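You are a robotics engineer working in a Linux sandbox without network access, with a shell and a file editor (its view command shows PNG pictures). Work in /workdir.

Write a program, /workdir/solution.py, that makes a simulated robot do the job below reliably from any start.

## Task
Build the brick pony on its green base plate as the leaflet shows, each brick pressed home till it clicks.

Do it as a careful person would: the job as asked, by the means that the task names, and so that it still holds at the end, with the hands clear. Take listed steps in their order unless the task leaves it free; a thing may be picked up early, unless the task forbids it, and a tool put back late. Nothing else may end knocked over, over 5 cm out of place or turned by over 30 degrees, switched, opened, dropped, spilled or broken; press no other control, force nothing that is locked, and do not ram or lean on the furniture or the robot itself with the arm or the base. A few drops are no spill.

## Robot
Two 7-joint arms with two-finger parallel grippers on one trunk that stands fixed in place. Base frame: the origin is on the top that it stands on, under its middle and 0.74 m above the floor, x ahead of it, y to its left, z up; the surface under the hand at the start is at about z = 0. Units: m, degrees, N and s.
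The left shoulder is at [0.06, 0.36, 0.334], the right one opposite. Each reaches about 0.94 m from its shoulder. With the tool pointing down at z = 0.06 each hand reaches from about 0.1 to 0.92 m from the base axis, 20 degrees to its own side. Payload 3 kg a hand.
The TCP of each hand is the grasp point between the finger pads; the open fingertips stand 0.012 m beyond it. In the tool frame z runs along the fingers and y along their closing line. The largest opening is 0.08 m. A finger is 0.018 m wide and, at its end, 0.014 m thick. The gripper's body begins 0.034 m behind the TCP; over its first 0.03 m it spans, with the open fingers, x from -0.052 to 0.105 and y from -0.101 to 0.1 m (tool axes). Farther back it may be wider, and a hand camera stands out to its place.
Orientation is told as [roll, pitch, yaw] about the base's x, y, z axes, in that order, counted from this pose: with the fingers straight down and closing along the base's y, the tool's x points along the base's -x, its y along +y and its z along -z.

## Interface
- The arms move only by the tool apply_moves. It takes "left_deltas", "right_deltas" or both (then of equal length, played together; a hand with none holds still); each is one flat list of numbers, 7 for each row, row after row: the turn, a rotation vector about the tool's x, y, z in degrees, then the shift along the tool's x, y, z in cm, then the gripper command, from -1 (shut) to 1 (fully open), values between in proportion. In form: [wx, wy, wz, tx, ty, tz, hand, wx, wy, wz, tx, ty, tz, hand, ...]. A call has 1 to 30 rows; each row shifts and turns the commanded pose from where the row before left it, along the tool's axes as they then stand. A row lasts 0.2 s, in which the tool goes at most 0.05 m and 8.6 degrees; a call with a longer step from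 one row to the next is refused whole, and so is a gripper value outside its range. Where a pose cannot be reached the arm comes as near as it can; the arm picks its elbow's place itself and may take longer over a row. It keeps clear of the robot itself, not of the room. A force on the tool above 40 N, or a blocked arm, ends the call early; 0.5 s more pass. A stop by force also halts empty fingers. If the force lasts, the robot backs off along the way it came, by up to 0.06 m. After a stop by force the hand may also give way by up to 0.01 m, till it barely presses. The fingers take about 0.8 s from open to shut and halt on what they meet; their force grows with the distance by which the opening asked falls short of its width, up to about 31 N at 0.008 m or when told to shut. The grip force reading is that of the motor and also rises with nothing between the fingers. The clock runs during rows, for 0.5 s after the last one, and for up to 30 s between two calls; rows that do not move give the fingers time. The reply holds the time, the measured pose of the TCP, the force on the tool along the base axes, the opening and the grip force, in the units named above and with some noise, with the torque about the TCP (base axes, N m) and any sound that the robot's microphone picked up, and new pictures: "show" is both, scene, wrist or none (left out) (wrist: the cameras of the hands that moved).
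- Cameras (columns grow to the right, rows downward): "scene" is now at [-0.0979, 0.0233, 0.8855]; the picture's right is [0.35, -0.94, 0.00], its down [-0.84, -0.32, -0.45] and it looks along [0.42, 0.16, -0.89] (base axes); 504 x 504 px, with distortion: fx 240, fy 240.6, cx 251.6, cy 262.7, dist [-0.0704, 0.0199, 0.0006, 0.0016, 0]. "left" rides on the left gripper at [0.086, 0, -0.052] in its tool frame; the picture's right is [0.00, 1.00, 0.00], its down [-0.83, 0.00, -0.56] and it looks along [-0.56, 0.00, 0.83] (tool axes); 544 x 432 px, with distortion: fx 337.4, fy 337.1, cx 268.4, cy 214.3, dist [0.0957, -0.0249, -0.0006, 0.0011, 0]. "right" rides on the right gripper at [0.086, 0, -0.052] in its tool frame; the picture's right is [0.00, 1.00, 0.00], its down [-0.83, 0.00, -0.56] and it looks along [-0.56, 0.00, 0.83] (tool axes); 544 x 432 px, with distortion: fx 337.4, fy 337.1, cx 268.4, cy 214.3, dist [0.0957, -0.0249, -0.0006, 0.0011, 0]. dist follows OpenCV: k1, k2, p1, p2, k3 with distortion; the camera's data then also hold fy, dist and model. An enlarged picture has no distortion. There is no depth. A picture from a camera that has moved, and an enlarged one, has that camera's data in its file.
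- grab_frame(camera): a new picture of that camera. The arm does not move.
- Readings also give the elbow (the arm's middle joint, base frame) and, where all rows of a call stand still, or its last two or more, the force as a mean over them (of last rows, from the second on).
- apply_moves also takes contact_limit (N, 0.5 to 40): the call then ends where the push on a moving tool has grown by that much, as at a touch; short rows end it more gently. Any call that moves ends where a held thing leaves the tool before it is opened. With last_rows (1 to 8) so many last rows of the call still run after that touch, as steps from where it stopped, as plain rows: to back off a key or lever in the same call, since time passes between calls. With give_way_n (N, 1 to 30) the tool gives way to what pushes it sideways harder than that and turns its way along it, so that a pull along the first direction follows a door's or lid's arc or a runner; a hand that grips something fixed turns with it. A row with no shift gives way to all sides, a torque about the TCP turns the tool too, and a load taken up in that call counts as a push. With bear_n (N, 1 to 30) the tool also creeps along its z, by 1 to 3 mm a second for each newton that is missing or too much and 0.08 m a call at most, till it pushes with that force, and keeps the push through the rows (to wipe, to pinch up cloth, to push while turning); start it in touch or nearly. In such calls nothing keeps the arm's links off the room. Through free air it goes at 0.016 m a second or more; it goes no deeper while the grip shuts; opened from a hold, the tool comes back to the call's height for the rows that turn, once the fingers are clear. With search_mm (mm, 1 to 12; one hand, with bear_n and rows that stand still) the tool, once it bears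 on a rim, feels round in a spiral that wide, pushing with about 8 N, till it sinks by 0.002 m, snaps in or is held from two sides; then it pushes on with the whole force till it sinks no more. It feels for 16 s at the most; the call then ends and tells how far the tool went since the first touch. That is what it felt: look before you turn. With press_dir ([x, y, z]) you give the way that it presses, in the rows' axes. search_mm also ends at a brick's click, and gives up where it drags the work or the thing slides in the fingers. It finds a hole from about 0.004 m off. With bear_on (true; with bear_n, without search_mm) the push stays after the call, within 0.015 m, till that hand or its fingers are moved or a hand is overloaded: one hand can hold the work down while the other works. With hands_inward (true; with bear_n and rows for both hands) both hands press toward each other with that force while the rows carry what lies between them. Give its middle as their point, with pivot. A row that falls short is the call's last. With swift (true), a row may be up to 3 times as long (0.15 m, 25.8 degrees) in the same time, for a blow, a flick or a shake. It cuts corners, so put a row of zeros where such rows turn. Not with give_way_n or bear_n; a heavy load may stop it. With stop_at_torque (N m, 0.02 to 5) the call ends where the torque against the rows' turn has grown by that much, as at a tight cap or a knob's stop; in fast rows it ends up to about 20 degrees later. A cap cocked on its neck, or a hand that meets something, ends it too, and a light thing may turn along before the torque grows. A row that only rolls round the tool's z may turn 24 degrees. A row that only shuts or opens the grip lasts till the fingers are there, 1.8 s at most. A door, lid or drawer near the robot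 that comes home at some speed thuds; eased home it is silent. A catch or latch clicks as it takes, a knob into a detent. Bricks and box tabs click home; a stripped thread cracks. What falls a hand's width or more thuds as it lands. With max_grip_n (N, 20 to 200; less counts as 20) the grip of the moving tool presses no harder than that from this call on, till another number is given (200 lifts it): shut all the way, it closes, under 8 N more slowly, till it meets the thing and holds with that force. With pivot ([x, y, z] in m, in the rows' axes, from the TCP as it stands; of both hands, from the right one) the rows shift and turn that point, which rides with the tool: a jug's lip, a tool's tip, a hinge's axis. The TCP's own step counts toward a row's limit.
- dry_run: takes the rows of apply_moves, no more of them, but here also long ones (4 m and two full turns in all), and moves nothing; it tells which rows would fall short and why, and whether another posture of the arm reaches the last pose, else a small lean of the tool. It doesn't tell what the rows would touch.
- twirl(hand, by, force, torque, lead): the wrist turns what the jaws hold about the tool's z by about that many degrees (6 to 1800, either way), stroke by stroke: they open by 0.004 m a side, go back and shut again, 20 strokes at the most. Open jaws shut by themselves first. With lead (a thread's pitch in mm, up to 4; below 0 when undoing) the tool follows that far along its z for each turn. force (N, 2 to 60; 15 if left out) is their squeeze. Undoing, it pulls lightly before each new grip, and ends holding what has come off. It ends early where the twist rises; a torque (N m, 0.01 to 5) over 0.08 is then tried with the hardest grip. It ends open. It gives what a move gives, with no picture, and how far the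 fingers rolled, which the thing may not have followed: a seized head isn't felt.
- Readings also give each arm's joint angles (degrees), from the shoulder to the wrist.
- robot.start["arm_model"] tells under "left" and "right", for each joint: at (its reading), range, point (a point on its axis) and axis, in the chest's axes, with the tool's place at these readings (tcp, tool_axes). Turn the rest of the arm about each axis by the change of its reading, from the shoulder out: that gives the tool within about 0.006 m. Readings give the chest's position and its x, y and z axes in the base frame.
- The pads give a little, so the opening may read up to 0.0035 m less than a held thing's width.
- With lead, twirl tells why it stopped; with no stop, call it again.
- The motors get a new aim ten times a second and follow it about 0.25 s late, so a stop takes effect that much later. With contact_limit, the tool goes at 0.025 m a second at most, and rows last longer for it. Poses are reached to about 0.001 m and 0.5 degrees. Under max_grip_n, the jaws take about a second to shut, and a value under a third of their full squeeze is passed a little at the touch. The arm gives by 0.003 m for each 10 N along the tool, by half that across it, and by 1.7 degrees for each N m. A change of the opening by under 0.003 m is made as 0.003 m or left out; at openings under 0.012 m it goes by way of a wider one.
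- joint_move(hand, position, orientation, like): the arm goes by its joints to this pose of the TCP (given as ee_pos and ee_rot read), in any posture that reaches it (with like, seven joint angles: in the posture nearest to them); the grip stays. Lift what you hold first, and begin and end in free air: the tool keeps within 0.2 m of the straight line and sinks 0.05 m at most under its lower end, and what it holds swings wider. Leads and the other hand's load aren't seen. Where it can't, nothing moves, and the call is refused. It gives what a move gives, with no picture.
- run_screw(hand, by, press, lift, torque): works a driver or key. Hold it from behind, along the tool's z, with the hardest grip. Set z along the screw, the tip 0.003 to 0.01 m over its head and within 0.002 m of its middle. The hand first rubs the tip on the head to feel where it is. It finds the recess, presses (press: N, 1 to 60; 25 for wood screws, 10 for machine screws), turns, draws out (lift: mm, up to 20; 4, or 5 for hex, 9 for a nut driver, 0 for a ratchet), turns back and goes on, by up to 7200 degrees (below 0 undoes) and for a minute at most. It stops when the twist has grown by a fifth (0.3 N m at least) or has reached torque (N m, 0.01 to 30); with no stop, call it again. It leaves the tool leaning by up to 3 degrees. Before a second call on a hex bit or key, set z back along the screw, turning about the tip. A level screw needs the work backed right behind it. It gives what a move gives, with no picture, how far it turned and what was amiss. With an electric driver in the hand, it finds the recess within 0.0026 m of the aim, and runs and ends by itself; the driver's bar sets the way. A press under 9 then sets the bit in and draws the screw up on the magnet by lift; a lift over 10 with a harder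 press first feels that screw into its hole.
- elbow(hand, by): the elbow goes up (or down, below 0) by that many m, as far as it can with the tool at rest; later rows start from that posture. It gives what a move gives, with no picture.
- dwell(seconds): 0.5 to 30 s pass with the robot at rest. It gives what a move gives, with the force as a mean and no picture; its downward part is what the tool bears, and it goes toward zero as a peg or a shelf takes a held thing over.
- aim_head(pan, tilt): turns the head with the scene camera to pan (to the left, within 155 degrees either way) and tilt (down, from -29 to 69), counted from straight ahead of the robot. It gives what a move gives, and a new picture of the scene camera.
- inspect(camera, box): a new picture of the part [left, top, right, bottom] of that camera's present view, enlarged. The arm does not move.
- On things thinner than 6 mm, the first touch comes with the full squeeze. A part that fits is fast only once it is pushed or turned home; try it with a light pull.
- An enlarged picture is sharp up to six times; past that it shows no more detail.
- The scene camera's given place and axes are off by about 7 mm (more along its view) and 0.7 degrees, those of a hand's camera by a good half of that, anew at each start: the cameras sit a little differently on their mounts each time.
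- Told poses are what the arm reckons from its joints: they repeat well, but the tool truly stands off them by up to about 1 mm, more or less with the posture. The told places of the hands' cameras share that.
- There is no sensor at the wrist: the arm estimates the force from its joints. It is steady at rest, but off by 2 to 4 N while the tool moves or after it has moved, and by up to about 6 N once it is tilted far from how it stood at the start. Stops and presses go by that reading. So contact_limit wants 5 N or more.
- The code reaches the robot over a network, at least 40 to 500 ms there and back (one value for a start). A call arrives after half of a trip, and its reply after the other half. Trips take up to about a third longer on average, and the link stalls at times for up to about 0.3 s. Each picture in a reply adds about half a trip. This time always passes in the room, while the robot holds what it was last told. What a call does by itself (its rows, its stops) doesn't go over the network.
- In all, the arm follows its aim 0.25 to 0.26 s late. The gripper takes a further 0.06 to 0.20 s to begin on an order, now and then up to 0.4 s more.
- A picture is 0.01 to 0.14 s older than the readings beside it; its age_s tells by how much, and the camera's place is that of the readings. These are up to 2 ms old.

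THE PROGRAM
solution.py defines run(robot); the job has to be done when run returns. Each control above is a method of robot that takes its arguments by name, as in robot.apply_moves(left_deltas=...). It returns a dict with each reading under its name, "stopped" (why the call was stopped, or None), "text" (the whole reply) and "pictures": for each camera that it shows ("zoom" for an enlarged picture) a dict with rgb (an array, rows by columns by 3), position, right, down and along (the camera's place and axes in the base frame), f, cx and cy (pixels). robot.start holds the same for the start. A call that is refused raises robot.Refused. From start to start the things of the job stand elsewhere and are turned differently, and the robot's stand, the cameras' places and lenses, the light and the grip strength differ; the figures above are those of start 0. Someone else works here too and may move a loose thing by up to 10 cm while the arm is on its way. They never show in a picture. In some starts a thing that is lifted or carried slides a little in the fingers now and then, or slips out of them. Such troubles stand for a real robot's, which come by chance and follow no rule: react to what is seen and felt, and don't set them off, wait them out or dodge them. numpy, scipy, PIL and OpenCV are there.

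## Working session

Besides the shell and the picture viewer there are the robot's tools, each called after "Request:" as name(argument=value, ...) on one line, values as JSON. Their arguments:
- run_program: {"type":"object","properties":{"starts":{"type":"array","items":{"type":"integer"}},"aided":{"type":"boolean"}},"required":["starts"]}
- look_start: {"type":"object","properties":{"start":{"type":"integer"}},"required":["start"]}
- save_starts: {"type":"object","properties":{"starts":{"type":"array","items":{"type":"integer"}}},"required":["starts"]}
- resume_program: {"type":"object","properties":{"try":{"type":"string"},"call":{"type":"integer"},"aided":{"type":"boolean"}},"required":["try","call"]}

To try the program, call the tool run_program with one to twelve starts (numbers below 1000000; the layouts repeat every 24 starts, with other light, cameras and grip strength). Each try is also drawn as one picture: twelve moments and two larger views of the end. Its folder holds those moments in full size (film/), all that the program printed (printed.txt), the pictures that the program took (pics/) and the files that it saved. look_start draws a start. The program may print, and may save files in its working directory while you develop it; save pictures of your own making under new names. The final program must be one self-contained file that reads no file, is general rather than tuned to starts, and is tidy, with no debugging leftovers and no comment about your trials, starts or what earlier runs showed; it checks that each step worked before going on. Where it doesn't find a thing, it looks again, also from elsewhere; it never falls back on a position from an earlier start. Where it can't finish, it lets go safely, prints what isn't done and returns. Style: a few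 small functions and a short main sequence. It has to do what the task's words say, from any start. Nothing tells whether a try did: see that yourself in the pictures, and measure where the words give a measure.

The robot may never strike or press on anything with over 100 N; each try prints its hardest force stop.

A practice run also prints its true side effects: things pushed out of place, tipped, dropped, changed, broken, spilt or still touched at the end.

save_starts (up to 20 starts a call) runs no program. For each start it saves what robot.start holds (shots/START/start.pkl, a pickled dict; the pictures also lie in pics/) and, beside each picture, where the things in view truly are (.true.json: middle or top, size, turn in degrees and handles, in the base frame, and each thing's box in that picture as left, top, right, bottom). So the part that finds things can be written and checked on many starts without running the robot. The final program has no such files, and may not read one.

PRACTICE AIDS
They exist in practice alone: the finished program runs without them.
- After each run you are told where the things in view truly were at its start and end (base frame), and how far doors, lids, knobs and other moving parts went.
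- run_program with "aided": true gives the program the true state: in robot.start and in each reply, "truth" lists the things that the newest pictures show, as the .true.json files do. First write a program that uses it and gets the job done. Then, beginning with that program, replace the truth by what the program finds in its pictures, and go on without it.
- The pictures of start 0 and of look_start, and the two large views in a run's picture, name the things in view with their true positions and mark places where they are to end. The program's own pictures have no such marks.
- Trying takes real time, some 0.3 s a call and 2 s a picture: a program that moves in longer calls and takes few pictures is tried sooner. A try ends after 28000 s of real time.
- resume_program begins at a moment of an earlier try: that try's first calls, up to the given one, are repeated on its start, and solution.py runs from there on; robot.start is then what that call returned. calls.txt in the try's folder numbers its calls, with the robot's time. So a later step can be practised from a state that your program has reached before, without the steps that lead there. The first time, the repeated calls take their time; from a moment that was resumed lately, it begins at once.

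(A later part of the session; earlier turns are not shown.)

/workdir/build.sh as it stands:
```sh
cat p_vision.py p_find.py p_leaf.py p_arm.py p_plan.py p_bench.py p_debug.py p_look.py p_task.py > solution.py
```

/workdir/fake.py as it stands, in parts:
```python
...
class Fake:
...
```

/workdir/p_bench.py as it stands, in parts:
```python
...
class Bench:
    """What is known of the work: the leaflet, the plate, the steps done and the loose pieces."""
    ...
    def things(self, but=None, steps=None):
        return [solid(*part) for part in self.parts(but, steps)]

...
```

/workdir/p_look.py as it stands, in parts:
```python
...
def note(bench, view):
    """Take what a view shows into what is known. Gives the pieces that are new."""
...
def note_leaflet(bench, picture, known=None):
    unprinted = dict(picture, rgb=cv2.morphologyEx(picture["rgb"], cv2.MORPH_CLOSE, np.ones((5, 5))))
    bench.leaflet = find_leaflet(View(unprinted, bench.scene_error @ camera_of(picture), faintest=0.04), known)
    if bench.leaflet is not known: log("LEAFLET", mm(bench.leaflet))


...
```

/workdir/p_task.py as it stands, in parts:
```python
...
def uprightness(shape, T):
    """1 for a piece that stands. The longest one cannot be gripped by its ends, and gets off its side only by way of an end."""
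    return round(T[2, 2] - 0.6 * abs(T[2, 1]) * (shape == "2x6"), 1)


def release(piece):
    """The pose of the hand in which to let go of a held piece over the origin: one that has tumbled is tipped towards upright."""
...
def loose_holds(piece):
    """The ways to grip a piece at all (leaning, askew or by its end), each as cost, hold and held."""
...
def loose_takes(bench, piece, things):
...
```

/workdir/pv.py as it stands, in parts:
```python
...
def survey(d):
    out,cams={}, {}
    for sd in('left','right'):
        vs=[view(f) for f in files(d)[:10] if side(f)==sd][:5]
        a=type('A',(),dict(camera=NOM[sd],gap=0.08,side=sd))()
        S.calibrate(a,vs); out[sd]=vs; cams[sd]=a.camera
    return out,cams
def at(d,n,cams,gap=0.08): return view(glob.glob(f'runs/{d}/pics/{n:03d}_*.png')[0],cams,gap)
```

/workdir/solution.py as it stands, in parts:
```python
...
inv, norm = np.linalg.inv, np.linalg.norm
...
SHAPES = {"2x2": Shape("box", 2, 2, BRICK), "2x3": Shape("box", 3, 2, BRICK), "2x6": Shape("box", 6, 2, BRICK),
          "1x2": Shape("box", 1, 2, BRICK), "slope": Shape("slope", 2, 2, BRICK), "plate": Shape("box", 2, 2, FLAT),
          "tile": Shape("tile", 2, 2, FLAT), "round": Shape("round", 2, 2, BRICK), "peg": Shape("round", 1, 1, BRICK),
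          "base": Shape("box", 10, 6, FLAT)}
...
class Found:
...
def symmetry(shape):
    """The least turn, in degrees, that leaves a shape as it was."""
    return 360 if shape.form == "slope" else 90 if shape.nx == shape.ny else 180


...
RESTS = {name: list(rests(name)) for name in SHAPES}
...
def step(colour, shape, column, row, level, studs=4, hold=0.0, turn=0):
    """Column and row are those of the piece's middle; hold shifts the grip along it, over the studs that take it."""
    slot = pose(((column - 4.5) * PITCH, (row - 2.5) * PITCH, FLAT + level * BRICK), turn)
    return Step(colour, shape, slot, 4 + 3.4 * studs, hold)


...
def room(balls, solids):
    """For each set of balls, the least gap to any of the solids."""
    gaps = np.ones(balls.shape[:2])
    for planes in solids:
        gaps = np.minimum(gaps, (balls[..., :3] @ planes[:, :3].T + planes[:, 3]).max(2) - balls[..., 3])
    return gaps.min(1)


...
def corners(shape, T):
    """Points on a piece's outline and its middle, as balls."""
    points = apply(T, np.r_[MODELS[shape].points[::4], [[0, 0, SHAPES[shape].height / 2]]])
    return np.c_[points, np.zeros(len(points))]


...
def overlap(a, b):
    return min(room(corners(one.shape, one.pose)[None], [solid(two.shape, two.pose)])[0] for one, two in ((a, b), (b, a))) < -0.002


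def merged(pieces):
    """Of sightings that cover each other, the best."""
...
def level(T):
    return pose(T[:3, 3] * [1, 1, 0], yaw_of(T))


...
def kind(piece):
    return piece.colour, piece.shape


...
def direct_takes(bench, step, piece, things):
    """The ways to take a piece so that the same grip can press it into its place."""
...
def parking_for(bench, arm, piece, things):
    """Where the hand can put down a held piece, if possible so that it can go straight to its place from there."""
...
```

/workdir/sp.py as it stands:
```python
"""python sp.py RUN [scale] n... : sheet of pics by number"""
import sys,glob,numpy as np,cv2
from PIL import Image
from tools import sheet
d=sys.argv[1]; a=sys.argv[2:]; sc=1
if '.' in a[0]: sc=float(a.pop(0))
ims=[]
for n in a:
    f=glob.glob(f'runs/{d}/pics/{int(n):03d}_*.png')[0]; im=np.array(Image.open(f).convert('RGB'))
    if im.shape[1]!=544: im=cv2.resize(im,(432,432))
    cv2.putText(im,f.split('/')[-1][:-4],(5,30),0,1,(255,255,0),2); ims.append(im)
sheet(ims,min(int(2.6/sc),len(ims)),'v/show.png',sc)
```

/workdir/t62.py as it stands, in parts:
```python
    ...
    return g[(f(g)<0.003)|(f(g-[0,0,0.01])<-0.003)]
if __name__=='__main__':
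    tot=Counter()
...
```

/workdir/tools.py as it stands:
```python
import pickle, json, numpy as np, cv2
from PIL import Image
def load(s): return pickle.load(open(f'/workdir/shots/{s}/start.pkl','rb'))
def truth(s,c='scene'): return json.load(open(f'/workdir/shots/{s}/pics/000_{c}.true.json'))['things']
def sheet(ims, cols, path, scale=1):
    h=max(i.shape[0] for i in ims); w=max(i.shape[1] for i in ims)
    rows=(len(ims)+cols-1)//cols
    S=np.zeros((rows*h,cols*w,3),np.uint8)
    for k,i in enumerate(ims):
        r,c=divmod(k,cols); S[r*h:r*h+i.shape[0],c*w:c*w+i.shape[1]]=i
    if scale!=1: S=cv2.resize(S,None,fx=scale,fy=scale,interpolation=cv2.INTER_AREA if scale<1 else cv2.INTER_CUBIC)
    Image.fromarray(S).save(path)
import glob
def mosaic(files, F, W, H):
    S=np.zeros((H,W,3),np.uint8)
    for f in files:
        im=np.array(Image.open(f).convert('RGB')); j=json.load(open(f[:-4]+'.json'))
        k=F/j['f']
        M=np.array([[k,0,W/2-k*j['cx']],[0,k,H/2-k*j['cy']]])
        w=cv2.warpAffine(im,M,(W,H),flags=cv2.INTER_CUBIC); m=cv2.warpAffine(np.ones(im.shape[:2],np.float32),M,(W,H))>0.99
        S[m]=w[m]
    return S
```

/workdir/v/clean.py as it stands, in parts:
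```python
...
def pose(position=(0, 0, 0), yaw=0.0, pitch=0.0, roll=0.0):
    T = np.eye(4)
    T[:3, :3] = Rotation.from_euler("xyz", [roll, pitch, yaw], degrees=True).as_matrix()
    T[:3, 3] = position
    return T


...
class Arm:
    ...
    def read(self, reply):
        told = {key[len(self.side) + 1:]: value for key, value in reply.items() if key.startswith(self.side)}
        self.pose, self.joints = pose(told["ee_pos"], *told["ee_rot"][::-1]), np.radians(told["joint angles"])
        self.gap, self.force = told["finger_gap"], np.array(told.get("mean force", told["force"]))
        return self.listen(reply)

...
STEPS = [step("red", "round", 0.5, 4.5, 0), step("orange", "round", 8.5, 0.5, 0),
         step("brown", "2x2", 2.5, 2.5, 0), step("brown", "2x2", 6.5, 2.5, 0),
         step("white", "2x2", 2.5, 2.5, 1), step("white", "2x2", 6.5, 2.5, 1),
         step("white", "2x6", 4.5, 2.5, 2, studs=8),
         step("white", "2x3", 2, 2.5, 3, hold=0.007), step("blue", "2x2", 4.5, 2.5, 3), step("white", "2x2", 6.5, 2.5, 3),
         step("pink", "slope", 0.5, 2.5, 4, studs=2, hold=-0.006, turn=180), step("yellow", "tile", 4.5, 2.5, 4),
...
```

```bash
cd /workdir && cat pv.py resume2.py; cat p_bench.py
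```

```text
"""views from the pics of a clean run"""
import glob,json,numpy as np,solution as S
from PIL import Image
from tools import load
S.log=lambda *a:None
_s=load(0)
NOM={side:S.inv(S.pose(_s[side+'_ee_pos'],*_s[side+'_ee_rot'][::-1]))@S.camera_of(_s['pictures'][side]) for side in('left','right')}
def files(d): return sorted([f for f in glob.glob(f'runs/{d}/pics/*.png') if f.endswith(('left.png','right.png')) and '/000_' not in f],key=lambda f:int(f.split('/')[-1].split('_')[0]))
def side(f): return f.split('_')[-1][:-4]
def view(f,cams=NOM,gap=0.08):
    p=json.load(open(f[:-4]+'.json')); p['rgb']=np.array(Image.open(f).convert('RGB'))
    H=S.camera_of(p)@S.inv(NOM[side(f)])
    parts=[S.prism(np.array([0,sg*(gap/2+y),z]),0.0105,half,h)@S.inv(H) for sg in(-1,1) for y,z,half,h in((0.0075,-0.013,0.0075,0.022),(0.018,0.005,0.012,0.035))]
    v=S.View(p,H@cams[side(f)],parts); v.hand=H; v.name=f.split('/')[-1][:-4]; return v
def survey(d):
    out,cams={}, {}
    for sd in('left','right'):
        vs=[view(f) for f in files(d)[:10] if side(f)==sd][:5]
        a=type('A',(),dict(camera=NOM[sd],gap=0.08,side=sd))()
        S.calibrate(a,vs); out[sd]=vs; cams[sd]=a.camera
    return out,cams
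def at(d,n,cams,gap=0.08): return view(glob.glob(f'runs/{d}/pics/{n:03d}_*.png')[0],cams,gap)
"""python resume2.py RUN PIC NDONE x y yaw exp.py : like resume.py, for a run without pickles; prints the call of that zoom picture"""
import sys,os,glob,json,numpy as np
os.system('sh build.sh')
import pv,solution as S
from PIL import Image
from tools import load
run,pic,ndone,x,y,yaw,exp=sys.argv[1:]
_,cams=pv.survey(run)
zs=sorted(int(f.split('/')[-1].split('_')[0]) for f in glob.glob(f'runs/{run}/pics/*_zoom.png'))
print('call',[l for l in open(f'runs/{run}/calls.txt') if 'inspect' in l][zs.index(int(pic))])
f=f'runs/{run}/pics/{int(pic):03d}_zoom'; p=json.load(open(f+'.json')); p['rgb']=np.array(Image.open(f+'.png').convert('RGB'))
b=type('B',(),dict(scene_error=np.eye(4)))(); S.note_leaflet(b,p)
st=dict(arm_model=load(int(run.split('start')[1])%24)['arm_model'],cams={k:v.tolist() for k,v in cams.items()},plate=S.pose((float(x),float(y),0),float(yaw)).tolist(),leaflet=b.leaflet.tolist(),loose=[])
src=open('resume.py').read(); body=src[src.index("open('solution.py','a')"):]
ndone=int(ndone); unclicked=0; exec(body)


# ---------------------------------------------------------------- the bench and the ways across it

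Route = namedtuple("Route", "lack clear height detour postures")


def backed(hands, distance=0.05):
    return hands @ pose((0, 0, distance))


def raised(hands, height):
    return pose((0, 0, height)) @ hands


class Bench:
    """What is known of the work: the leaflet, the plate, the steps done and the loose pieces."""

    def __init__(self, robot):
        self.robot, self.sounds, self.silent = robot, Counter(), 0
        self.arms = [Arm(robot, side, self.sounds) for side in ("left", "right")]
        self.leaflet, self.scene_error = None, np.eye(4)
        self.plate, self.plate_known = None, False
        self.done, self.loose = [], []
        # The kinds that may have tumbled, the sightings that proved wrong, and the poses of a hand that led to trouble.
        self.upset, self.doubted, self.failed = set(), [], []
        self.at_rest, self.dice = {}, np.random.default_rng(0)
        for arm in self.arms:
            parked = self.parking(arm)[None]
            self.at_rest[arm.sign] = arm_balls(arm.chain, arm.chain.solve(parked, arm.natural(parked))[0])

    @property
    def upright(self):
        """The wall, the leaflet and another that may stand left of the pieces; at first, all the room that they may take up."""
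        if self.leaflet is None:
            return [WALL, prism(np.array([0.65, 0, 0]), 0.2, 0.9, 0.25)]
        beside = max([0.39] + [piece.pose[1, 3] for piece in self.loose]) + 0.27
        return [WALL] + [LEAFLET.solids[0] @ inv(T) for T in (self.leaflet, pose((0.53, beside, 0)))]

    def unclicked(self):
        """How many joints of the steps done have not been heard to click, or have popped since."""
        return len(self.done) + self.sounds["pop"] - self.sounds["click"]

    def height(self):
        return self.done[-1].slot[2, 3] if self.done else 0

    def pony(self):
        return joined([MODELS["base"]] + [moved(MODELS[step.shape], step.slot) for step in self.done])

    def parts(self, but=None, steps=None):
        """The shapes and poses of the loose pieces, the plate and the steps done, or those given."""
        parts = [(piece.shape, piece.pose) for piece in self.loose if piece is not but]
        if self.plate is not None:
            parts += [("base", self.plate)] + [(step.shape, self.plate @ step.slot) for step in steps or self.done]
        return parts

    def things(self, but=None, steps=None):
        return [solid(*part) for part in self.parts(but, steps)]

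    def parking(self, arm):
        return pose((0.15, arm.sign * 0.7, 0.38), arm.sign * 75)

    def clearances(self, arm, joints, things, opening, load=np.zeros((0, 4))):
        """For each posture, with the other arm parked: the room to spare from the things around, and from the robot itself."""
        balls = arm_balls(arm.chain, joints)
        outer = np.concatenate([balls[:, 7:], placed(arm.chain.forward(joints)[0], np.r_[fingers(opening), load])], 1)
        around = [room(outer, FIXTURES) - 0.004, room(outer, self.upright) - 0.012, room(outer[:, 4:], things) - 0.002,
                  np.sign(room(balls, [TABLE]) - 0.001)]
        itself = [room(balls[:, 7:], COLUMNS), apart(balls[:, 11:], balls[:, :3]) - 0.025,
                  apart(balls, self.at_rest[-arm.sign]) - 0.05, 0.3 * abs(joints[:, None] - arm.chain.limits).min((1, 2)) - 0.018]
        return np.array([np.min(around, 0), np.min(itself, 0) / 3])

    def reach(self, arm, hands, things=(), opening=0.04, back=(0.05, 0.02, 0)):
        """For each pose of the hand: the least slack on the way in to it, and the posture where that way begins."""
        best, postures = np.full(len(hands), -1.0), arm.natural(hands)
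        for swing in (0, 35, -35):
            todo = np.flatnonzero(best < 0)
            if not len(todo):
                break
            seed = arm.natural(hands[todo], swing)
            joints, slack, way = seed, np.ones(len(todo)), []
            for distance in back:
                joints, miss = arm.chain.solve(backed(hands[todo], distance), joints, 8 if way else 20)
                easy = (miss < 0.001) & (abs(joints - seed)[:, [2, 4, 6]] < 1.1).all(1) & (joints[:, 3] > 0.75)
                slack[~easy] = -1
                alive = slack >= 0
                if alive.any():
                    slack[alive] = np.minimum(slack[alive], self.clearances(arm, joints[alive], things, opening).min(0))
                way.append(joints)
            best[todo], postures[todo] = slack * (0.5 if swing else 1), way[0]
        return best, postures

    def route(self, arm, joints, height, detour):
        """Postures that rise to that height, swing over and sink to the given one; a detour shifts the swing's ends and middle."""
        level = np.linspace(arm.joints, joints, int(np.clip(abs(joints - arm.joints).max() / 0.12, 5, 20)))
        hands = arm.chain.forward(level)[0]
        hands[:, 2, 3] = np.maximum(hands[:, 2, 3], height)
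        hands[:, 0, 3] -= np.maximum(0, backed(hands, 0.25)[:, 0, 3] - 0.58)
        hands[:, :3, 3] += np.transpose([np.interp(np.linspace(0, 2, len(hands)), (0, 1, 2), shifts) for shifts in detour.T])
        level = arm.chain.solve(hands, level)[0]
        return np.r_[np.linspace(arm.joints, level[0], 5)[:-1], level, np.linspace(level[-1], joints, 5)[1:]]

    def rate(self, arm, joints, height, detour, caution):
        """A route, rated by how much it lacks of the room that it should keep; near its ends it needs no more than they have."""
        route = self.route(arm, joints, height, detour)
        fine = np.insert(route, range(1, len(route)), (route[1:] + route[:-1]) / 2, 0)
        load = corners(arm.load.shape, arm.load.pose) if arm.load else np.zeros((0, 4))
        spare = self.clearances(arm, fine, self.things() + [TABLE], arm.gap, load)
        at = arm.chain.forward(fine)[0][:, :3, 3]
        wanted = np.minimum(*(spare[:, [end]] + [[0.2], [0.03]] * norm(at - at[end], axis=1) for end in (0, -1)))
        lack = np.minimum(wanted, [[0.025], [caution]]) - spare
        risk = (np.minimum(wanted, 0) - spare)[0].max()
        total = (np.maximum(lack * [[1], [3]] - 0.002, 0) ** 2).sum() + max(risk - 0.002, 0)
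        return Route(total, risk < 0.002, height, detour, route)

    def travel(self, arm, goal, joints=None):
        """Take the hand to a pose, over whatever is in the way."""
        for other in self.arms:
            if other is not arm and not other.parked:
                self.park(other)
        self.fly(arm, goal, joints)

    def park(self, arm):
        self.fly(arm, self.parking(arm))
        arm.parked = True

    def find_route(self, arm, joints, caution):
        """The lowest route that is clear, or else a detour, found by trial and error."""
        routes = []
        for height in np.arange(0.07 if self.plate_known else 0.23, 0.36, 0.04):
            routes.append(self.rate(arm, joints, height, np.zeros((3, 3)), caution))
            if routes[-1].lack < 1e-5:
                break
        route = min(routes, key=lambda route: route.lack)
        for _ in range(100):
            if route.clear and route.lack < 1e-4:
                break
            change = self.dice.normal(0, 0.06, (3, 3)) * (self.dice.random((3, 1)) < 0.6) * self.dice.random()
            route = min(route, self.rate(arm, joints, route.height, route.detour + change, caution), key=lambda route: route.lack)
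        if _: log("fly", arm.side, mm(arm.chain.forward(joints[None])[0][0]), "trials", _, "lack %.4f" % route.lack ** 0.5, route.clear, "h %.2f" % route.height, route.detour.ravel())
        return route

    def fly(self, arm, goal, joints=None):
        """Go to a pose. Where no way leads there, try again from halfway back along the way that the arm came."""
        if joints is None:
            joints = arm.chain.solve(goal[None], arm.natural(goal[None]))[0][0]
        for caution in (0.008, 0.013, 0.018):
            route = self.find_route(arm, joints, caution)
            way = list(arm.chain.forward(route.postures[1:-1])[0]) + [goal]
            if route.clear and arm.can_follow(way):
                arm.parked, arm.way_back = False, []
                arm.move(*way)
                arm.raise_elbow(joints)
                if abs(arm.joints - joints).max() > 1.2: log("posture", arm.side, np.degrees(arm.joints), np.degrees(joints))
                arm.way_back = way[:len(way) // 2 - 1:-1]
                return
            if arm.way_back and not arm.parked and norm((arm.way_back[0] - arm.pose)[:3, 3]) < 0.03:
                log("fly", "back")
                arm.move(*arm.way_back)
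        raise Trouble(f"the {arm.side} arm finds no clear way")
```

```bash
cd /workdir && python sp.py 044_start121 0.43 202 225 238 241 245 248 251 254 257 262 266 280 283 288 295 297 312 325 328 331 334 339 352 366 369 385 388 392 414 417 429 455 469 472 482 495
```

```text
(no output)
```

View /workdir/v/show.png

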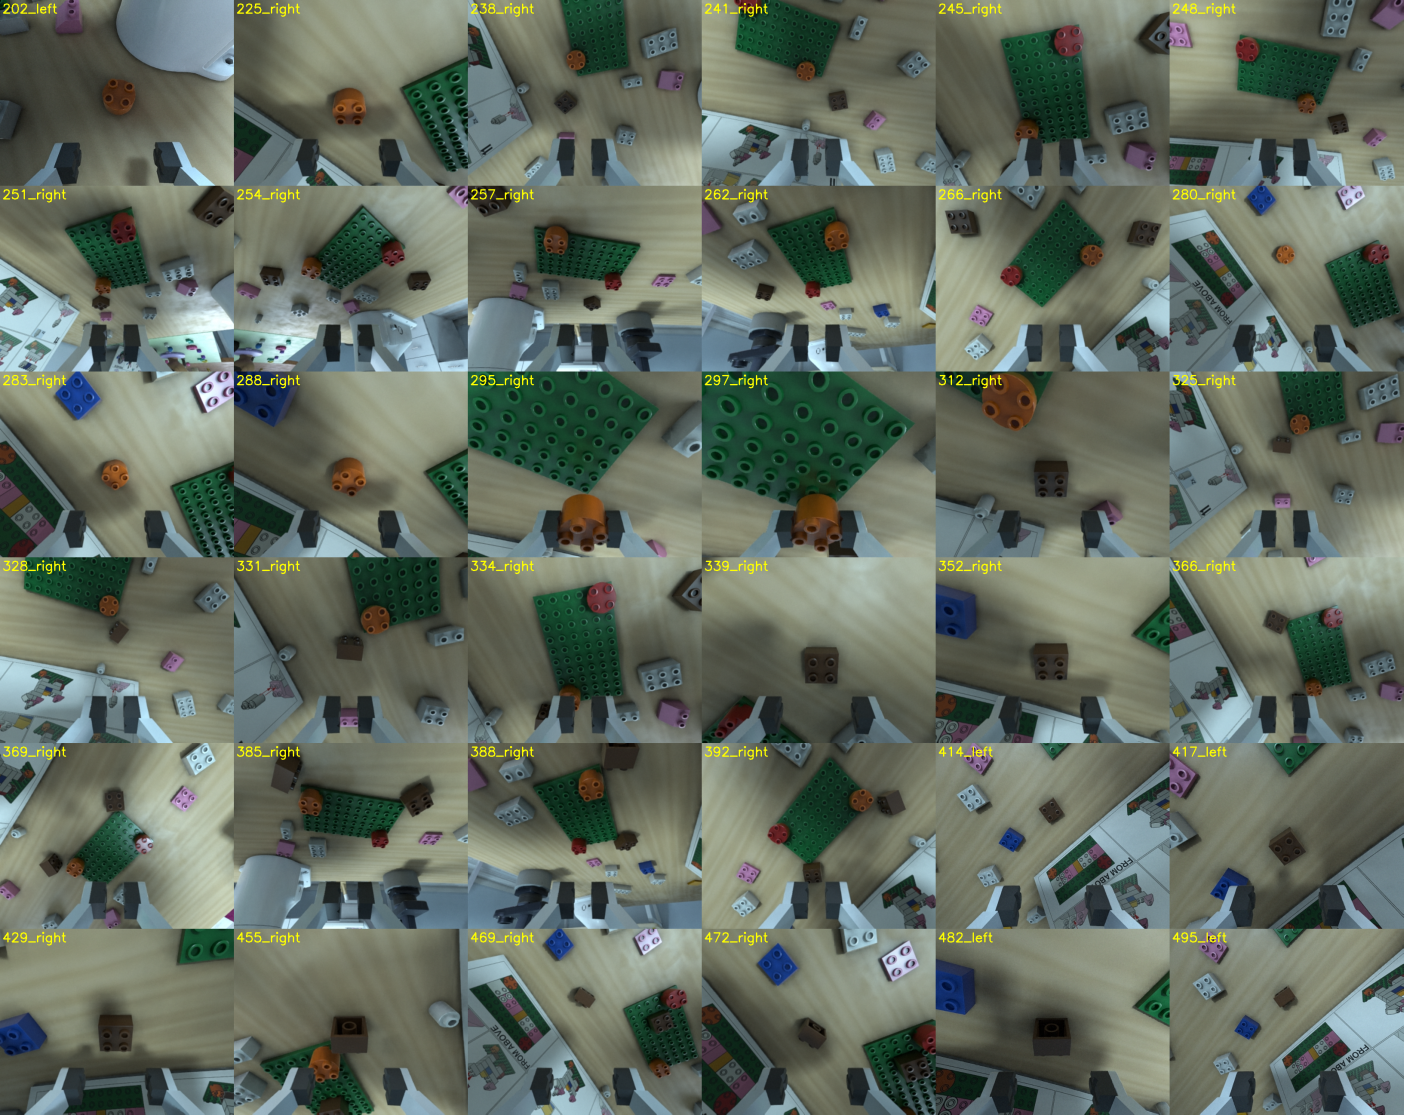

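```bash
cd /workdir && export OMP_NUM_THREADS=1 && sh build.sh && cat fake.py t14.py | head -120
```

```text
"""A kinematic stand-in for the robot, for checking the planner offline."""
import numpy as np
from tools import load
class Fake:
    class Refused(Exception): pass
    def __init__(s,S,n):
        s.S=S; s.start=load(n); s.state=dict(s.start); s.ch={k:S.Chain(s.start,k) for k in ('left','right')}
    def set(s,k,H,q):
        S=s.S; q=q*[1,1,0.85,1,1,1,1]; q,m=s.ch[k].solve(H[None],q[None]); H=s.ch[k].forward(q)[0][0]
        s.state[k+'_ee_pos']=H[:3,3]; s.state[k+'_ee_rot']=S.Rotation.from_matrix(H[:3,:3]).as_euler('xyz',degrees=True); s.state[k+'_joint angles']=np.degrees(q[0])
    def apply_moves(s,**kw):
        S=s.S; k='left' if 'left_deltas' in kw else 'right'; H=S.pose(s.state[k+'_ee_pos'],*s.state[k+'_ee_rot'][::-1])
        for r in np.reshape(kw[k+'_deltas'],(-1,7)):
            assert np.linalg.norm(r[:3])<8.6 and np.linalg.norm(r[3:6])<5,r
            H=H@S.nudge(np.r_[r[3:6]/100*S.TO_TOOL,np.radians(r[:3])*S.TO_TOOL]); s.set(k,H,np.radians(s.state[k+'_joint angles'])); s.state['t']+=0.2
        s.state[k+'_finger_gap']=(r[6]+1)*0.04; s.state['t']+=0.5
        return dict(s.state)
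    def dry_run(s,**kw):
        assert len(list(kw.values())[0])<=210; return {'text':'ok'}
    def elbow(s,hand,by):
        H=s.S.pose(s.state[hand+'_ee_pos'],*s.state[hand+'_ee_rot'][::-1])
        for _ in range(8): s.set(hand,H,np.radians(s.state[hand+'_joint angles']))
        return dict(s.state)
# offline planner + router check on a kinematic robot
import solution as S, time, pickle, numpy as np, sys
from fake import Fake
LAY=pickle.load(open('layouts.pkl','rb')); LEAF=pickle.load(open('leaf.pkl','rb'))
V='-v' in sys.argv
def log(*a):
    if a[0] in('fly','TROUBLE') or V and a[0] in ('pick','set down','short','posture'): print('    ',*a,flush=True)
S.log=log
def place(arm,H):
    arm.robot.set(arm.side,H,arm.joints); arm.read(dict(arm.robot.state))
def pick(b,take):
    arm=take.arm; b.failed.append((arm,take.pose@take.hold)); arm.opening=take.opening; log('pick',take.piece.shape,arm.side,S.mm(take.pose@take.hold))
    b.travel(arm,S.backed(take.pose@take.hold),take.joints); b.failed.pop()
    arm.load=S.replace(take.piece,pose=take.held); b.loose.remove(take.piece); n[0]+=1; arm.opening=S.width(take.piece.shape,S.inv(take.held)); arm.gap=arm.opening
def set_down(b,arm,avoid=()):
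    p=arm.load; H,j=S.parking_for(b,arm,p,b.things(steps=S.STEPS)+list(avoid)); b.travel(arm,S.backed(H),j); b.loose.append(S.replace(p,pose=S.level(H@p.pose))); arm.load=None; n[1]+=1
def slide(b,arm,hand,j,shift):
    b.travel(arm,S.backed(hand),j); b.plate=S.pose(shift)@b.plate; arm.move(S.pose(shift)@S.backed(hand)); msg.append('slide %s %s at %s after %d'%(arm.side,shift.round(2),S.mm(S.inv(b.plate)@S.pose(shift)@hand).round(),n[1]))
def seat(b,arm,step):
    H=b.plate@step.slot@S.inv(arm.load.pose); b.failed.append((arm,H)); b.travel(arm,S.raised(H,0.032)); b.failed.pop(); b.done.append(step); arm.load=None; b.sounds['click']=len(b.done)
S.pick,S.set_down,S.slide_plate,S.mount=pick,set_down,slide,seat
S.note_leaflet=lambda *a:None; S.scene_picture=lambda b:None
def rec(b):
    for arm in b.arms:
        if arm.load: set_down(b,arm)
S.recover=rec
for s in map(int,[a for a in sys.argv[1:] if a!='-v']):
    b=S.Bench(Fake(S,s)); t=time.time(); n=[0,0]; msg=[]
    b.leaflet=LEAF[s]
    L=LAY[s]; pl=[p for p in L if p[1]=='base']; b.plate=pl[0][2] if pl else S.pose((.072,.21,0),8); b.plate_known=True
    b.loose=S.merged([S.Found(*p,50) for p in L if p[1]!='base'])
    try:
        S.persist(b,S.place_plate); k=n[1]; S.persist(b,S.clear_round_plate); msg.append('cleared %d'%(n[1]-k))
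        for st in S.STEPS:
            if not [p for p in b.loose if (p.colour,p.shape)==(st.colour,st.shape)]: b.done.append(st); b.sounds['click']+=1; continue
            S.persist(b,S.build,st)
    except S.Trouble as e: msg.append('FAILED %s at %d'%(e,len(b.done)))
    print(s,'relays',n[1],msg,'sim %.0f'%b.robot.state['t'],'%.0fs'%(time.time()-t),flush=True)
```

```bash
cd /workdir && export OMP_NUM_THREADS=1 && cat > t72.py <<'EOF'
import pv, solution as S, numpy as np, json, pickle
from PIL import Image
from fake import Fake
run='044_start121'
vs,cams=pv.survey(run)
b=S.Bench(Fake(S,1))
f=f'runs/{run}/pics/772_zoom'; p=json.load(open(f+'.json')); p['rgb']=np.array(Image.open(f+'.png').convert('RGB'))
S.note_leaflet(b,p); print('leaflet',S.mm(b.leaflet))
for sd in vs:
    for v in vs[sd]: S.note(b,v)
b.plate=S.pose((.26,.152,0),79); b.done=S.STEPS[:3]
b.loose=[q for q in b.loose if q.colour not in('red','orange','brown')]
b.upset.add(('brown','2x2'))
for n in (768,771): print([(q.colour,q.rest,S.mm(q.pose)) for q in S.note(b,pv.at(run,n,cams,0.045))])
print('hand at 775',S.mm(pv.at(run,775,cams).hand))
pickle.dump((b.leaflet,b.plate,[(q.colour,q.shape,q.pose,q.score,q.rest) for q in b.loose]),open('st121.pkl','wb'))
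pc=[q for q in b.loose if q.colour=='brown'][0]
tk=sorted(S.loose_takes(b,pc,b.things(pc)),key=lambda t:t.cost)
def up(t):
    return S.uprightness(pc.shape,S.release(S.replace(pc,pose=t.held))@t.held)
for t in tk[:4]+[t for t in tk if up(t)>0.5][:4]: print('%.1f'%t.cost,t.arm.side,S.mm(t.pose@t.hold),up(t))
print([(round(c,1),S.mm(pc.pose@h)[3:]) for c,h,held in S.loose_holds(pc) if c<0])
EOF
python t72.py 2>&1 | grep -v -i gimbal
```

```text
leaflet [427.  82.   0.   0.   0.  -9.]
[('brown', 2, array([323.74,   2.94,  15.8 , 163.84, -90.  ,   0.  ]))]
[]
hand at 775 [335.92   1.11  69.06   0.09   0.03 -16.76]
-4.0 left [335.76   0.48  19.6   -0.     0.   -16.71] 0.0
-4.0 right [335.76   0.48  19.6   -0.     0.   -16.71] 0.0
-3.0 left [335.76   0.48  19.6    0.    15.   163.29] 0.0
-3.0 left [335.76   0.48  19.6   -0.    15.   -16.71] 0.0
[(np.float64(-10.1), array([  0.  , -28.  , 163.29])), (np.float64(-8.6), array([  0.  , -28.  , 178.29])), (np.float64(-7.1), array([   0.  ,  -28.  , -166.71])), (np.float64(-7.1), array([  0.  , -28.  , 133.29])), (np.float64(-8.6), array([  0.  , -28.  , 148.29])), (np.float64(-9.6), array([  0.  , -28.  , 163.29])), (np.float64(-8.1), array([  0.  , -28.  , 178.29])), (np.float64(-6.6), array([   0.  ,  -28.  , -166.71])), (np.float64(-6.6), array([  0.  , -28.  , 133.29])), (np.float64(-8.1), array([  0.  , -28.  , 148.29])), (np.float64(-5.9), array([ -0.  ,  46.  , -46.71])), (np.float64(-7.4), array([ -0.  ,  46.  , -31.71])), (np.float64(-8.9), array([ -0.  ,  46.  , -16.71])), (np.float64(-7.4), array([-0.  , 46.  , -1.71])), (np.float64(-5.9), array([-0.  , 46.  , 13.29])), (np.float64(-5.4), array([ -0.  ,  46.  , -46.71])), (np.float64(-6.9), array([ -0.  ,  46.  , -31.71])), (np.float64(-8.4), array([ -0.  ,  46.  , -16.71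])), (np.float64(-6.9), array([-0.  , 46.  , -1.71])), (np.float64(-5.4), array([-0.  , 46.  , 13.29])), (np.float64(-4.9), array([ -0.  ,  46.  , -46.71])), (np.float64(-6.4), array([ -0.  ,  46.  , -31.71])), (np.float64(-7.9), array([ -0.  ,  46.  , -16.71])), (np.float64(-6.4), array([-0.  , 46.  , -1.71])), (np.float64(-4.9), array([-0.  , 46.  , 13.29])), (np.float64(-5.6), array([ -0.  ,  51.  , -46.71])), (np.float64(-7.1), array([ -0.  ,  51.  , -31.71])), (np.float64(-8.6), array([ -0.  ,  51.  , -16.71])), (np.float64(-7.1), array([-0.  , 51.  , -1.71])), (np.float64(-5.6), array([-0.  , 51.  , 13.29])), (np.float64(-5.1), array([ -0.  ,  51.  , -46.71])), (np.float64(-6.6), array([ -0.  ,  51.  , -31.71])), (np.float64(-8.1), array([ -0.  ,  51.  , -16.71])), (np.float64(-6.6), array([-0.  , 51.  , -1.71])), (np.float64(-5.1), array([-0.  , 51.  , 13.29])), (np.float64(-4.6), array([ -0.  ,  51.  , -46.71])), (np.float64(-6.1), array([ -0.  ,  51.  , -31.71])), (np.float64(-7.6), array([ -0.  ,  51.  , -16.71])), (np.float64(-6.1), array([-0.  , 51.  , -1.71])), (np.float64(-4.6), array([-0.  , 51.  , 13.29])), (np.float64(-5.3), array([ -0.  ,  56.  , -46.71])), (np.float64(-6.8), array([ -0.  ,  56.  , -31.71])), (np.float64(-8.3), array([ -0.  ,  56.  , -16.71])), (np.float64(-6.8), array([-0.  , 56.  , -1.71])), (np.float64(-5.3), array([-0.  , 56.  , 13.29])), (np.float64(-4.8), array([ -0.  ,  56.  , -46.71])), (np.float64(-6.3), array([ -0.  ,  56.  , -31.71])), (np.float64(-7.8), array([ -0.  ,  56.  , -16.71])), (np.float64(-6.3), array([-0.  , 56.  , -1.71])), (np.float64(-4.8), array([-0.  , 56.  , 13.29])), (np.float64(-4.3), array([ -0.  ,  56.  , -46.71])), (np.float64(-5.8), array([ -0.  ,  56.  , -31.71])), (np.float64(-7.3), array([ -0.  ,  56.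  , -16.71])), (np.float64(-5.8), array([-0.  , 56.  , -1.71])), (np.float64(-4.3), array([-0.  , 56.  , 13.29]))]
```

```bash
cd /workdir && export OMP_NUM_THREADS=1 && cat > t73.py <<'EOF'
# offline: can tumbled pieces be stood up by the planner? python t73.py seed layouts...
import solution as S, time, pickle, numpy as np, sys, warnings
warnings.simplefilter('ignore')
from fake import Fake
LAY=pickle.load(open('layouts.pkl','rb')); LEAF=pickle.load(open('leaf.pkl','rb'))
S.log=lambda *a:None
def land(shape,T):
    best=None
    for i,r in enumerate(S.RESTS[shape]):
        for t in range(0,360,15 if shape=='peg' else S.symmetry(S.SHAPES[shape])):
            D=T@S.pose(yaw=t)@S.inv(r.pose)
            if best is None or D[2,2]>best[0]+1e-6: best=(D[2,2],i,S.level(D)@r.pose)
    return best[1:]
def stand(b,pc,step):
    hist=[]
    for k in range(8):
        if S.direct_takes(b,step,pc,b.things(pc)): return 'ok',hist
        tk=S.loose_takes(b,pc,b.things(pc))
        if not tk: return 'NOTAKE' if k else 'notake0',hist
        t=S.best(tk); b.loose.remove(pc); held=S.replace(pc,pose=t.held); t0=time.time()
        try: H,j=S.parking_for(b,t.arm,held,b.things(steps=S.STEPS))
        except S.Trouble: return 'NOROOM',hist
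        r,T=land(pc.shape,H@held.pose); pc=S.replace(pc,pose=T,rest=r); b.loose.append(pc); hist.append((r,*T[:2,3].round(2).tolist(),round(time.time()-t0)))
    return 'LOOP',hist
if __name__=='__main__':
  for s in map(int,sys.argv[2:]):
    rng=np.random.default_rng(int(sys.argv[1])*100+s); b=S.Bench(Fake(S,s)); b.leaflet=LEAF[s]; L=LAY[s]
    pl=[p for p in L if p[1]=='base']; b.plate=pl[0][2] if pl else S.pose((.072,.21,0),8); b.plate_known=True
    for trial in range(4):
        n=int(rng.integers(0,20)); step=S.STEPS[n]; b.done=S.STEPS[:n]
        b.loose=S.merged([S.Found(*p,50) for p in L if p[1]!='base'])
        for st in S.STEPS[:n+1]:
            for p in b.loose:
                if S.kind(p)==S.kind(st): b.loose.remove(p); break
        r=int(rng.integers(1,len(S.RESTS[step.shape])))
        while True:
            T=S.pose((rng.uniform(.15,.48),rng.uniform(-.35,.35),0),rng.uniform(0,360))@S.RESTS[step.shape][r].pose
            if S.room(S.corners(step.shape,T)[None],b.things()+b.upright+S.FIXTURES)[0]>0.002 and not any(S.overlap(S.Found('',step.shape,T,0),o) for o in b.loose): break
        pc=S.Found(step.colour,step.shape,T,50,r); b.loose.append(pc)
        print(s,n,step.shape,r,T[:2,3].round(2),*stand(b,pc,step),flush=True)
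EOF
cat > t74.py <<'EOF'
from t73 import *
b=S.Bench(Fake(S,1)); b.leaflet,b.plate,L=pickle.load(open('st121.pkl','rb')); b.loose=[S.Found(*p) for p in L]; b.done=S.STEPS[:3]
print(stand(b,[q for q in b.loose if q.colour=='brown'][0],S.STEPS[3]))
EOF
time python t74.py
(timeout 540 python t73.py 0 $(seq 0 2 23) > a.txt 2>&1 &  timeout 540 python t73.py 0 $(seq 1 2 23) > b.txt 2>&1; wait); cat a.txt b.txt | grep -c ' ok '; cat a.txt b.txt | grep -v ' ok ' | cut -c1-150
```

```text
('ok', [(2, 0.31, 0.0, 1), (2, 0.33, -0.0, 1), (0, 0.34, 0.04, 3)])
72
0 17 plate 2 [ 0.24 -0.32] LOOP [(2, 0.34, -0.0, 1), (0, 0.34, -0.0, 1), (0, 0.34, 0.0, 8), (0, 0.34, 0.0, 8), (0, 0.34, 0.0, 8), (0, 0.34, 0.0, 8), (
0 3 2x2 2 [0.45 0.06] LOOP [(2, 0.25, -0.03, 1), (0, 0.28, -0.12, 1), (0, 0.26, -0.02, 5), (0, 0.26, -0.02, 6), (0, 0.26, -0.02, 7), (0, 0.26, -0.02, 
0 12 2x2 2 [0.47 0.22] LOOP [(0, 0.32, 0.04, 1), (0, 0.32, 0.04, 7), (0, 0.32, 0.04, 8), (0, 0.32, 0.04, 6), (0, 0.32, 0.04, 5), (0, 0.32, 0.04, 5), (
0 7 2x3 3 [0.42 0.03] LOOP [(3, 0.25, -0.01, 1), (0, 0.26, -0.02, 1), (0, 0.26, -0.02, 5), (0, 0.26, -0.02, 8), (0, 0.26, -0.02, 9), (0, 0.26, -0.02, 
6 17 plate 2 [0.16 0.33] notake0 []
10 15 slope 5 [0.21 0.22] NOROOM []
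12 12 2x2 1 [ 0.46 -0.22] LOOP [(2, 0.37, -0.05, 1), (0, 0.36, -0.04, 1), (0, 0.36, -0.04, 7), (0, 0.36, -0.04, 7), (0, 0.36, -0.04, 5), (0, 0.36, -0.
12 11 tile 1 [0.23 0.12] LOOP [(2, 0.36, -0.04, 1), (0, 0.36, -0.04, 1), (0, 0.36, -0.04, 6), (0, 0.36, -0.04, 7), (0, 0.36, -0.04, 7), (0, 0.36, -0.0
12 3 2x2 2 [ 0.42 -0.35] LOOP [(0, 0.36, -0.04, 1), (0, 0.36, -0.04, 5), (0, 0.36, -0.04, 7), (0, 0.36, -0.04, 6), (0, 0.36, -0.04, 5), (0, 0.36, -0.0
12 9 2x2 1 [ 0.24 -0.06] LOOP [(2, 0.37, -0.05, 1), (0, 0.36, -0.04, 1), (0, 0.36, -0.04, 6), (0, 0.36, -0.04, 7), (0, 0.36, -0.04, 4), (0, 0.36, -0.0
1 9 2x2 2 [ 0.26 -0.02] LOOP [(2, 0.35, -0.09, 1), (2, 0.35, -0.09, 1), (2, 0.35, -0.09, 1), (2, 0.35, -0.09, 1), (2, 0.35, -0.09, 1), (2, 0.35, -0.09
5 19 peg 1 [0.17 0.35] notake0 []
11 15 slope 5 [ 0.36 -0.16] LOOP [(0, 0.33, 0.02, 1), (0, 0.34, 0.02, 5), (0, 0.34, 0.02, 6), (0, 0.34, 0.02, 5), (0, 0.34, 0.02, 7), (0, 0.34, 0.02, 
13 16 slope 5 [ 0.47 -0.14] notake0 []
15 2 2x2 2 [ 0.47 -0.34] LOOP [(0, 0.36, 0.08, 0), (0, 0.36, 0.04, 5), (0, 0.36, 0.04, 5), (0, 0.36, 0.04, 7), (0, 0.36, 0.04, 8), (0, 0.36, 0.04, 8),
21 10 slope 5 [ 0.22 -0.22] LOOP [(0, 0.34, -0.01, 1), (0, 0.34, -0.0, 5), (0, 0.34, -0.0, 5), (0, 0.34, -0.0, 6), (0, 0.34, -0.0, 5), (0, 0.34, -0.0,
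23 3 2x2 1 [0.28 0.03] NOROOM []
real	0m12.652s
user	0m12.267s
sys	0m0.376s
```

```bash
cd /workdir && export OMP_NUM_THREADS=1 && python - <<'EOF'
s=open('t14.py').read()
s=s[:s.index("        for st in S.STEPS:")]+"""    except S.Trouble as e: msg.append('FAILED %s'%e)
    pickle.dump((b.leaflet,b.plate,[(q.colour,q.shape,q.pose,q.score,q.rest) for q in b.loose]),open(f'ready/{s}.pkl','wb')); print(s,msg,flush=True)
"""
open('t75.py','w').write(s)
s=open('t73.py').read()
s=s.replace("b.leaflet=LEAF[s]; L=LAY[s]\n    pl=[p for p in L if p[1]=='base']; b.plate=pl[0][2] if pl else S.pose((.072,.21,0),8);","b.leaflet,b.plate,L=pickle.load(open(f'ready/{s}.pkl','rb'));")
s=s.replace("S.merged([S.Found(*p,50) for p in L if p[1]!='base'])","[S.Found(*p) for p in L]")
open('t73.py','w').write(s)
EOF
mkdir -p ready; (timeout 560 python t75.py $(seq 0 2 23) > a.txt 2>&1 &  timeout 560 python t75.py $(seq 1 2 23) > b.txt 2>&1; wait); cat a.txt b.txt | grep -v -e fly -e imbal | cut -c1-120; ls ready | wc -l
```

```text
0 ['slide right [ 0.19 -0.18  0.  ] at [ -0. -40.  27.   0.  38. -45.] after 3', 'cleared 0']
2 ['cleared 0']
4 ['slide left [0.08 0.04 0.  ] at [ 0.  0. 24.  0.  0. 15.] after 1', 'cleared 0']
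6 ['cleared 0']
8 ['cleared 0']
10 ['slide left [ 0.02  0.12 -0.  ] at [-0.  0. 25.  0.  0. 60.] after 0', 'cleared 0']
12 ['slide right [ 0.13 -0.17  0.  ] at [ -0. -40.  27.   0.  38. -90.] after 3', 'cleared 0']
14 ['cleared 0']
16 ['cleared 0']
18 ['slide left [0.   0.16 0.  ] at [ -0.   0.  24.   0.   0. -45.] after 2', 'cleared 0']
20 ['cleared 0']
22 ['cleared 0']
1 ['cleared 0']
3 ['cleared 0']
5 ['cleared 0']
7 ['slide left [0.02 0.17 0.  ] at [30.  0. 24.  0.  0. 30.] after 1', 'cleared 0']
9 ['cleared 0']
11 ['slide right [ 0.04 -0.16 -0.  ] at [   0.   -0.   25.    0.    0. -120.] after 0', 'cleared 0']
13 ['cleared 0']
15 ['slide left [ 0.08  0.17 -0.  ] at [ -0.   0.  26.  -0.  15. -15.] after 3', 'cleared 0']
17 ['slide left [0.13 0.01 0.  ] at [ 0.  0. 24.  0.  0. 30.] after 1', 'cleared 0']
19 ['cleared 0']
21 ['slide left [ 0.08  0.01 -0.  ] at [-0.  0. 26. -0. 15.  0.] after 0', 'cleared 0']
23 ['cleared 0']
24
```

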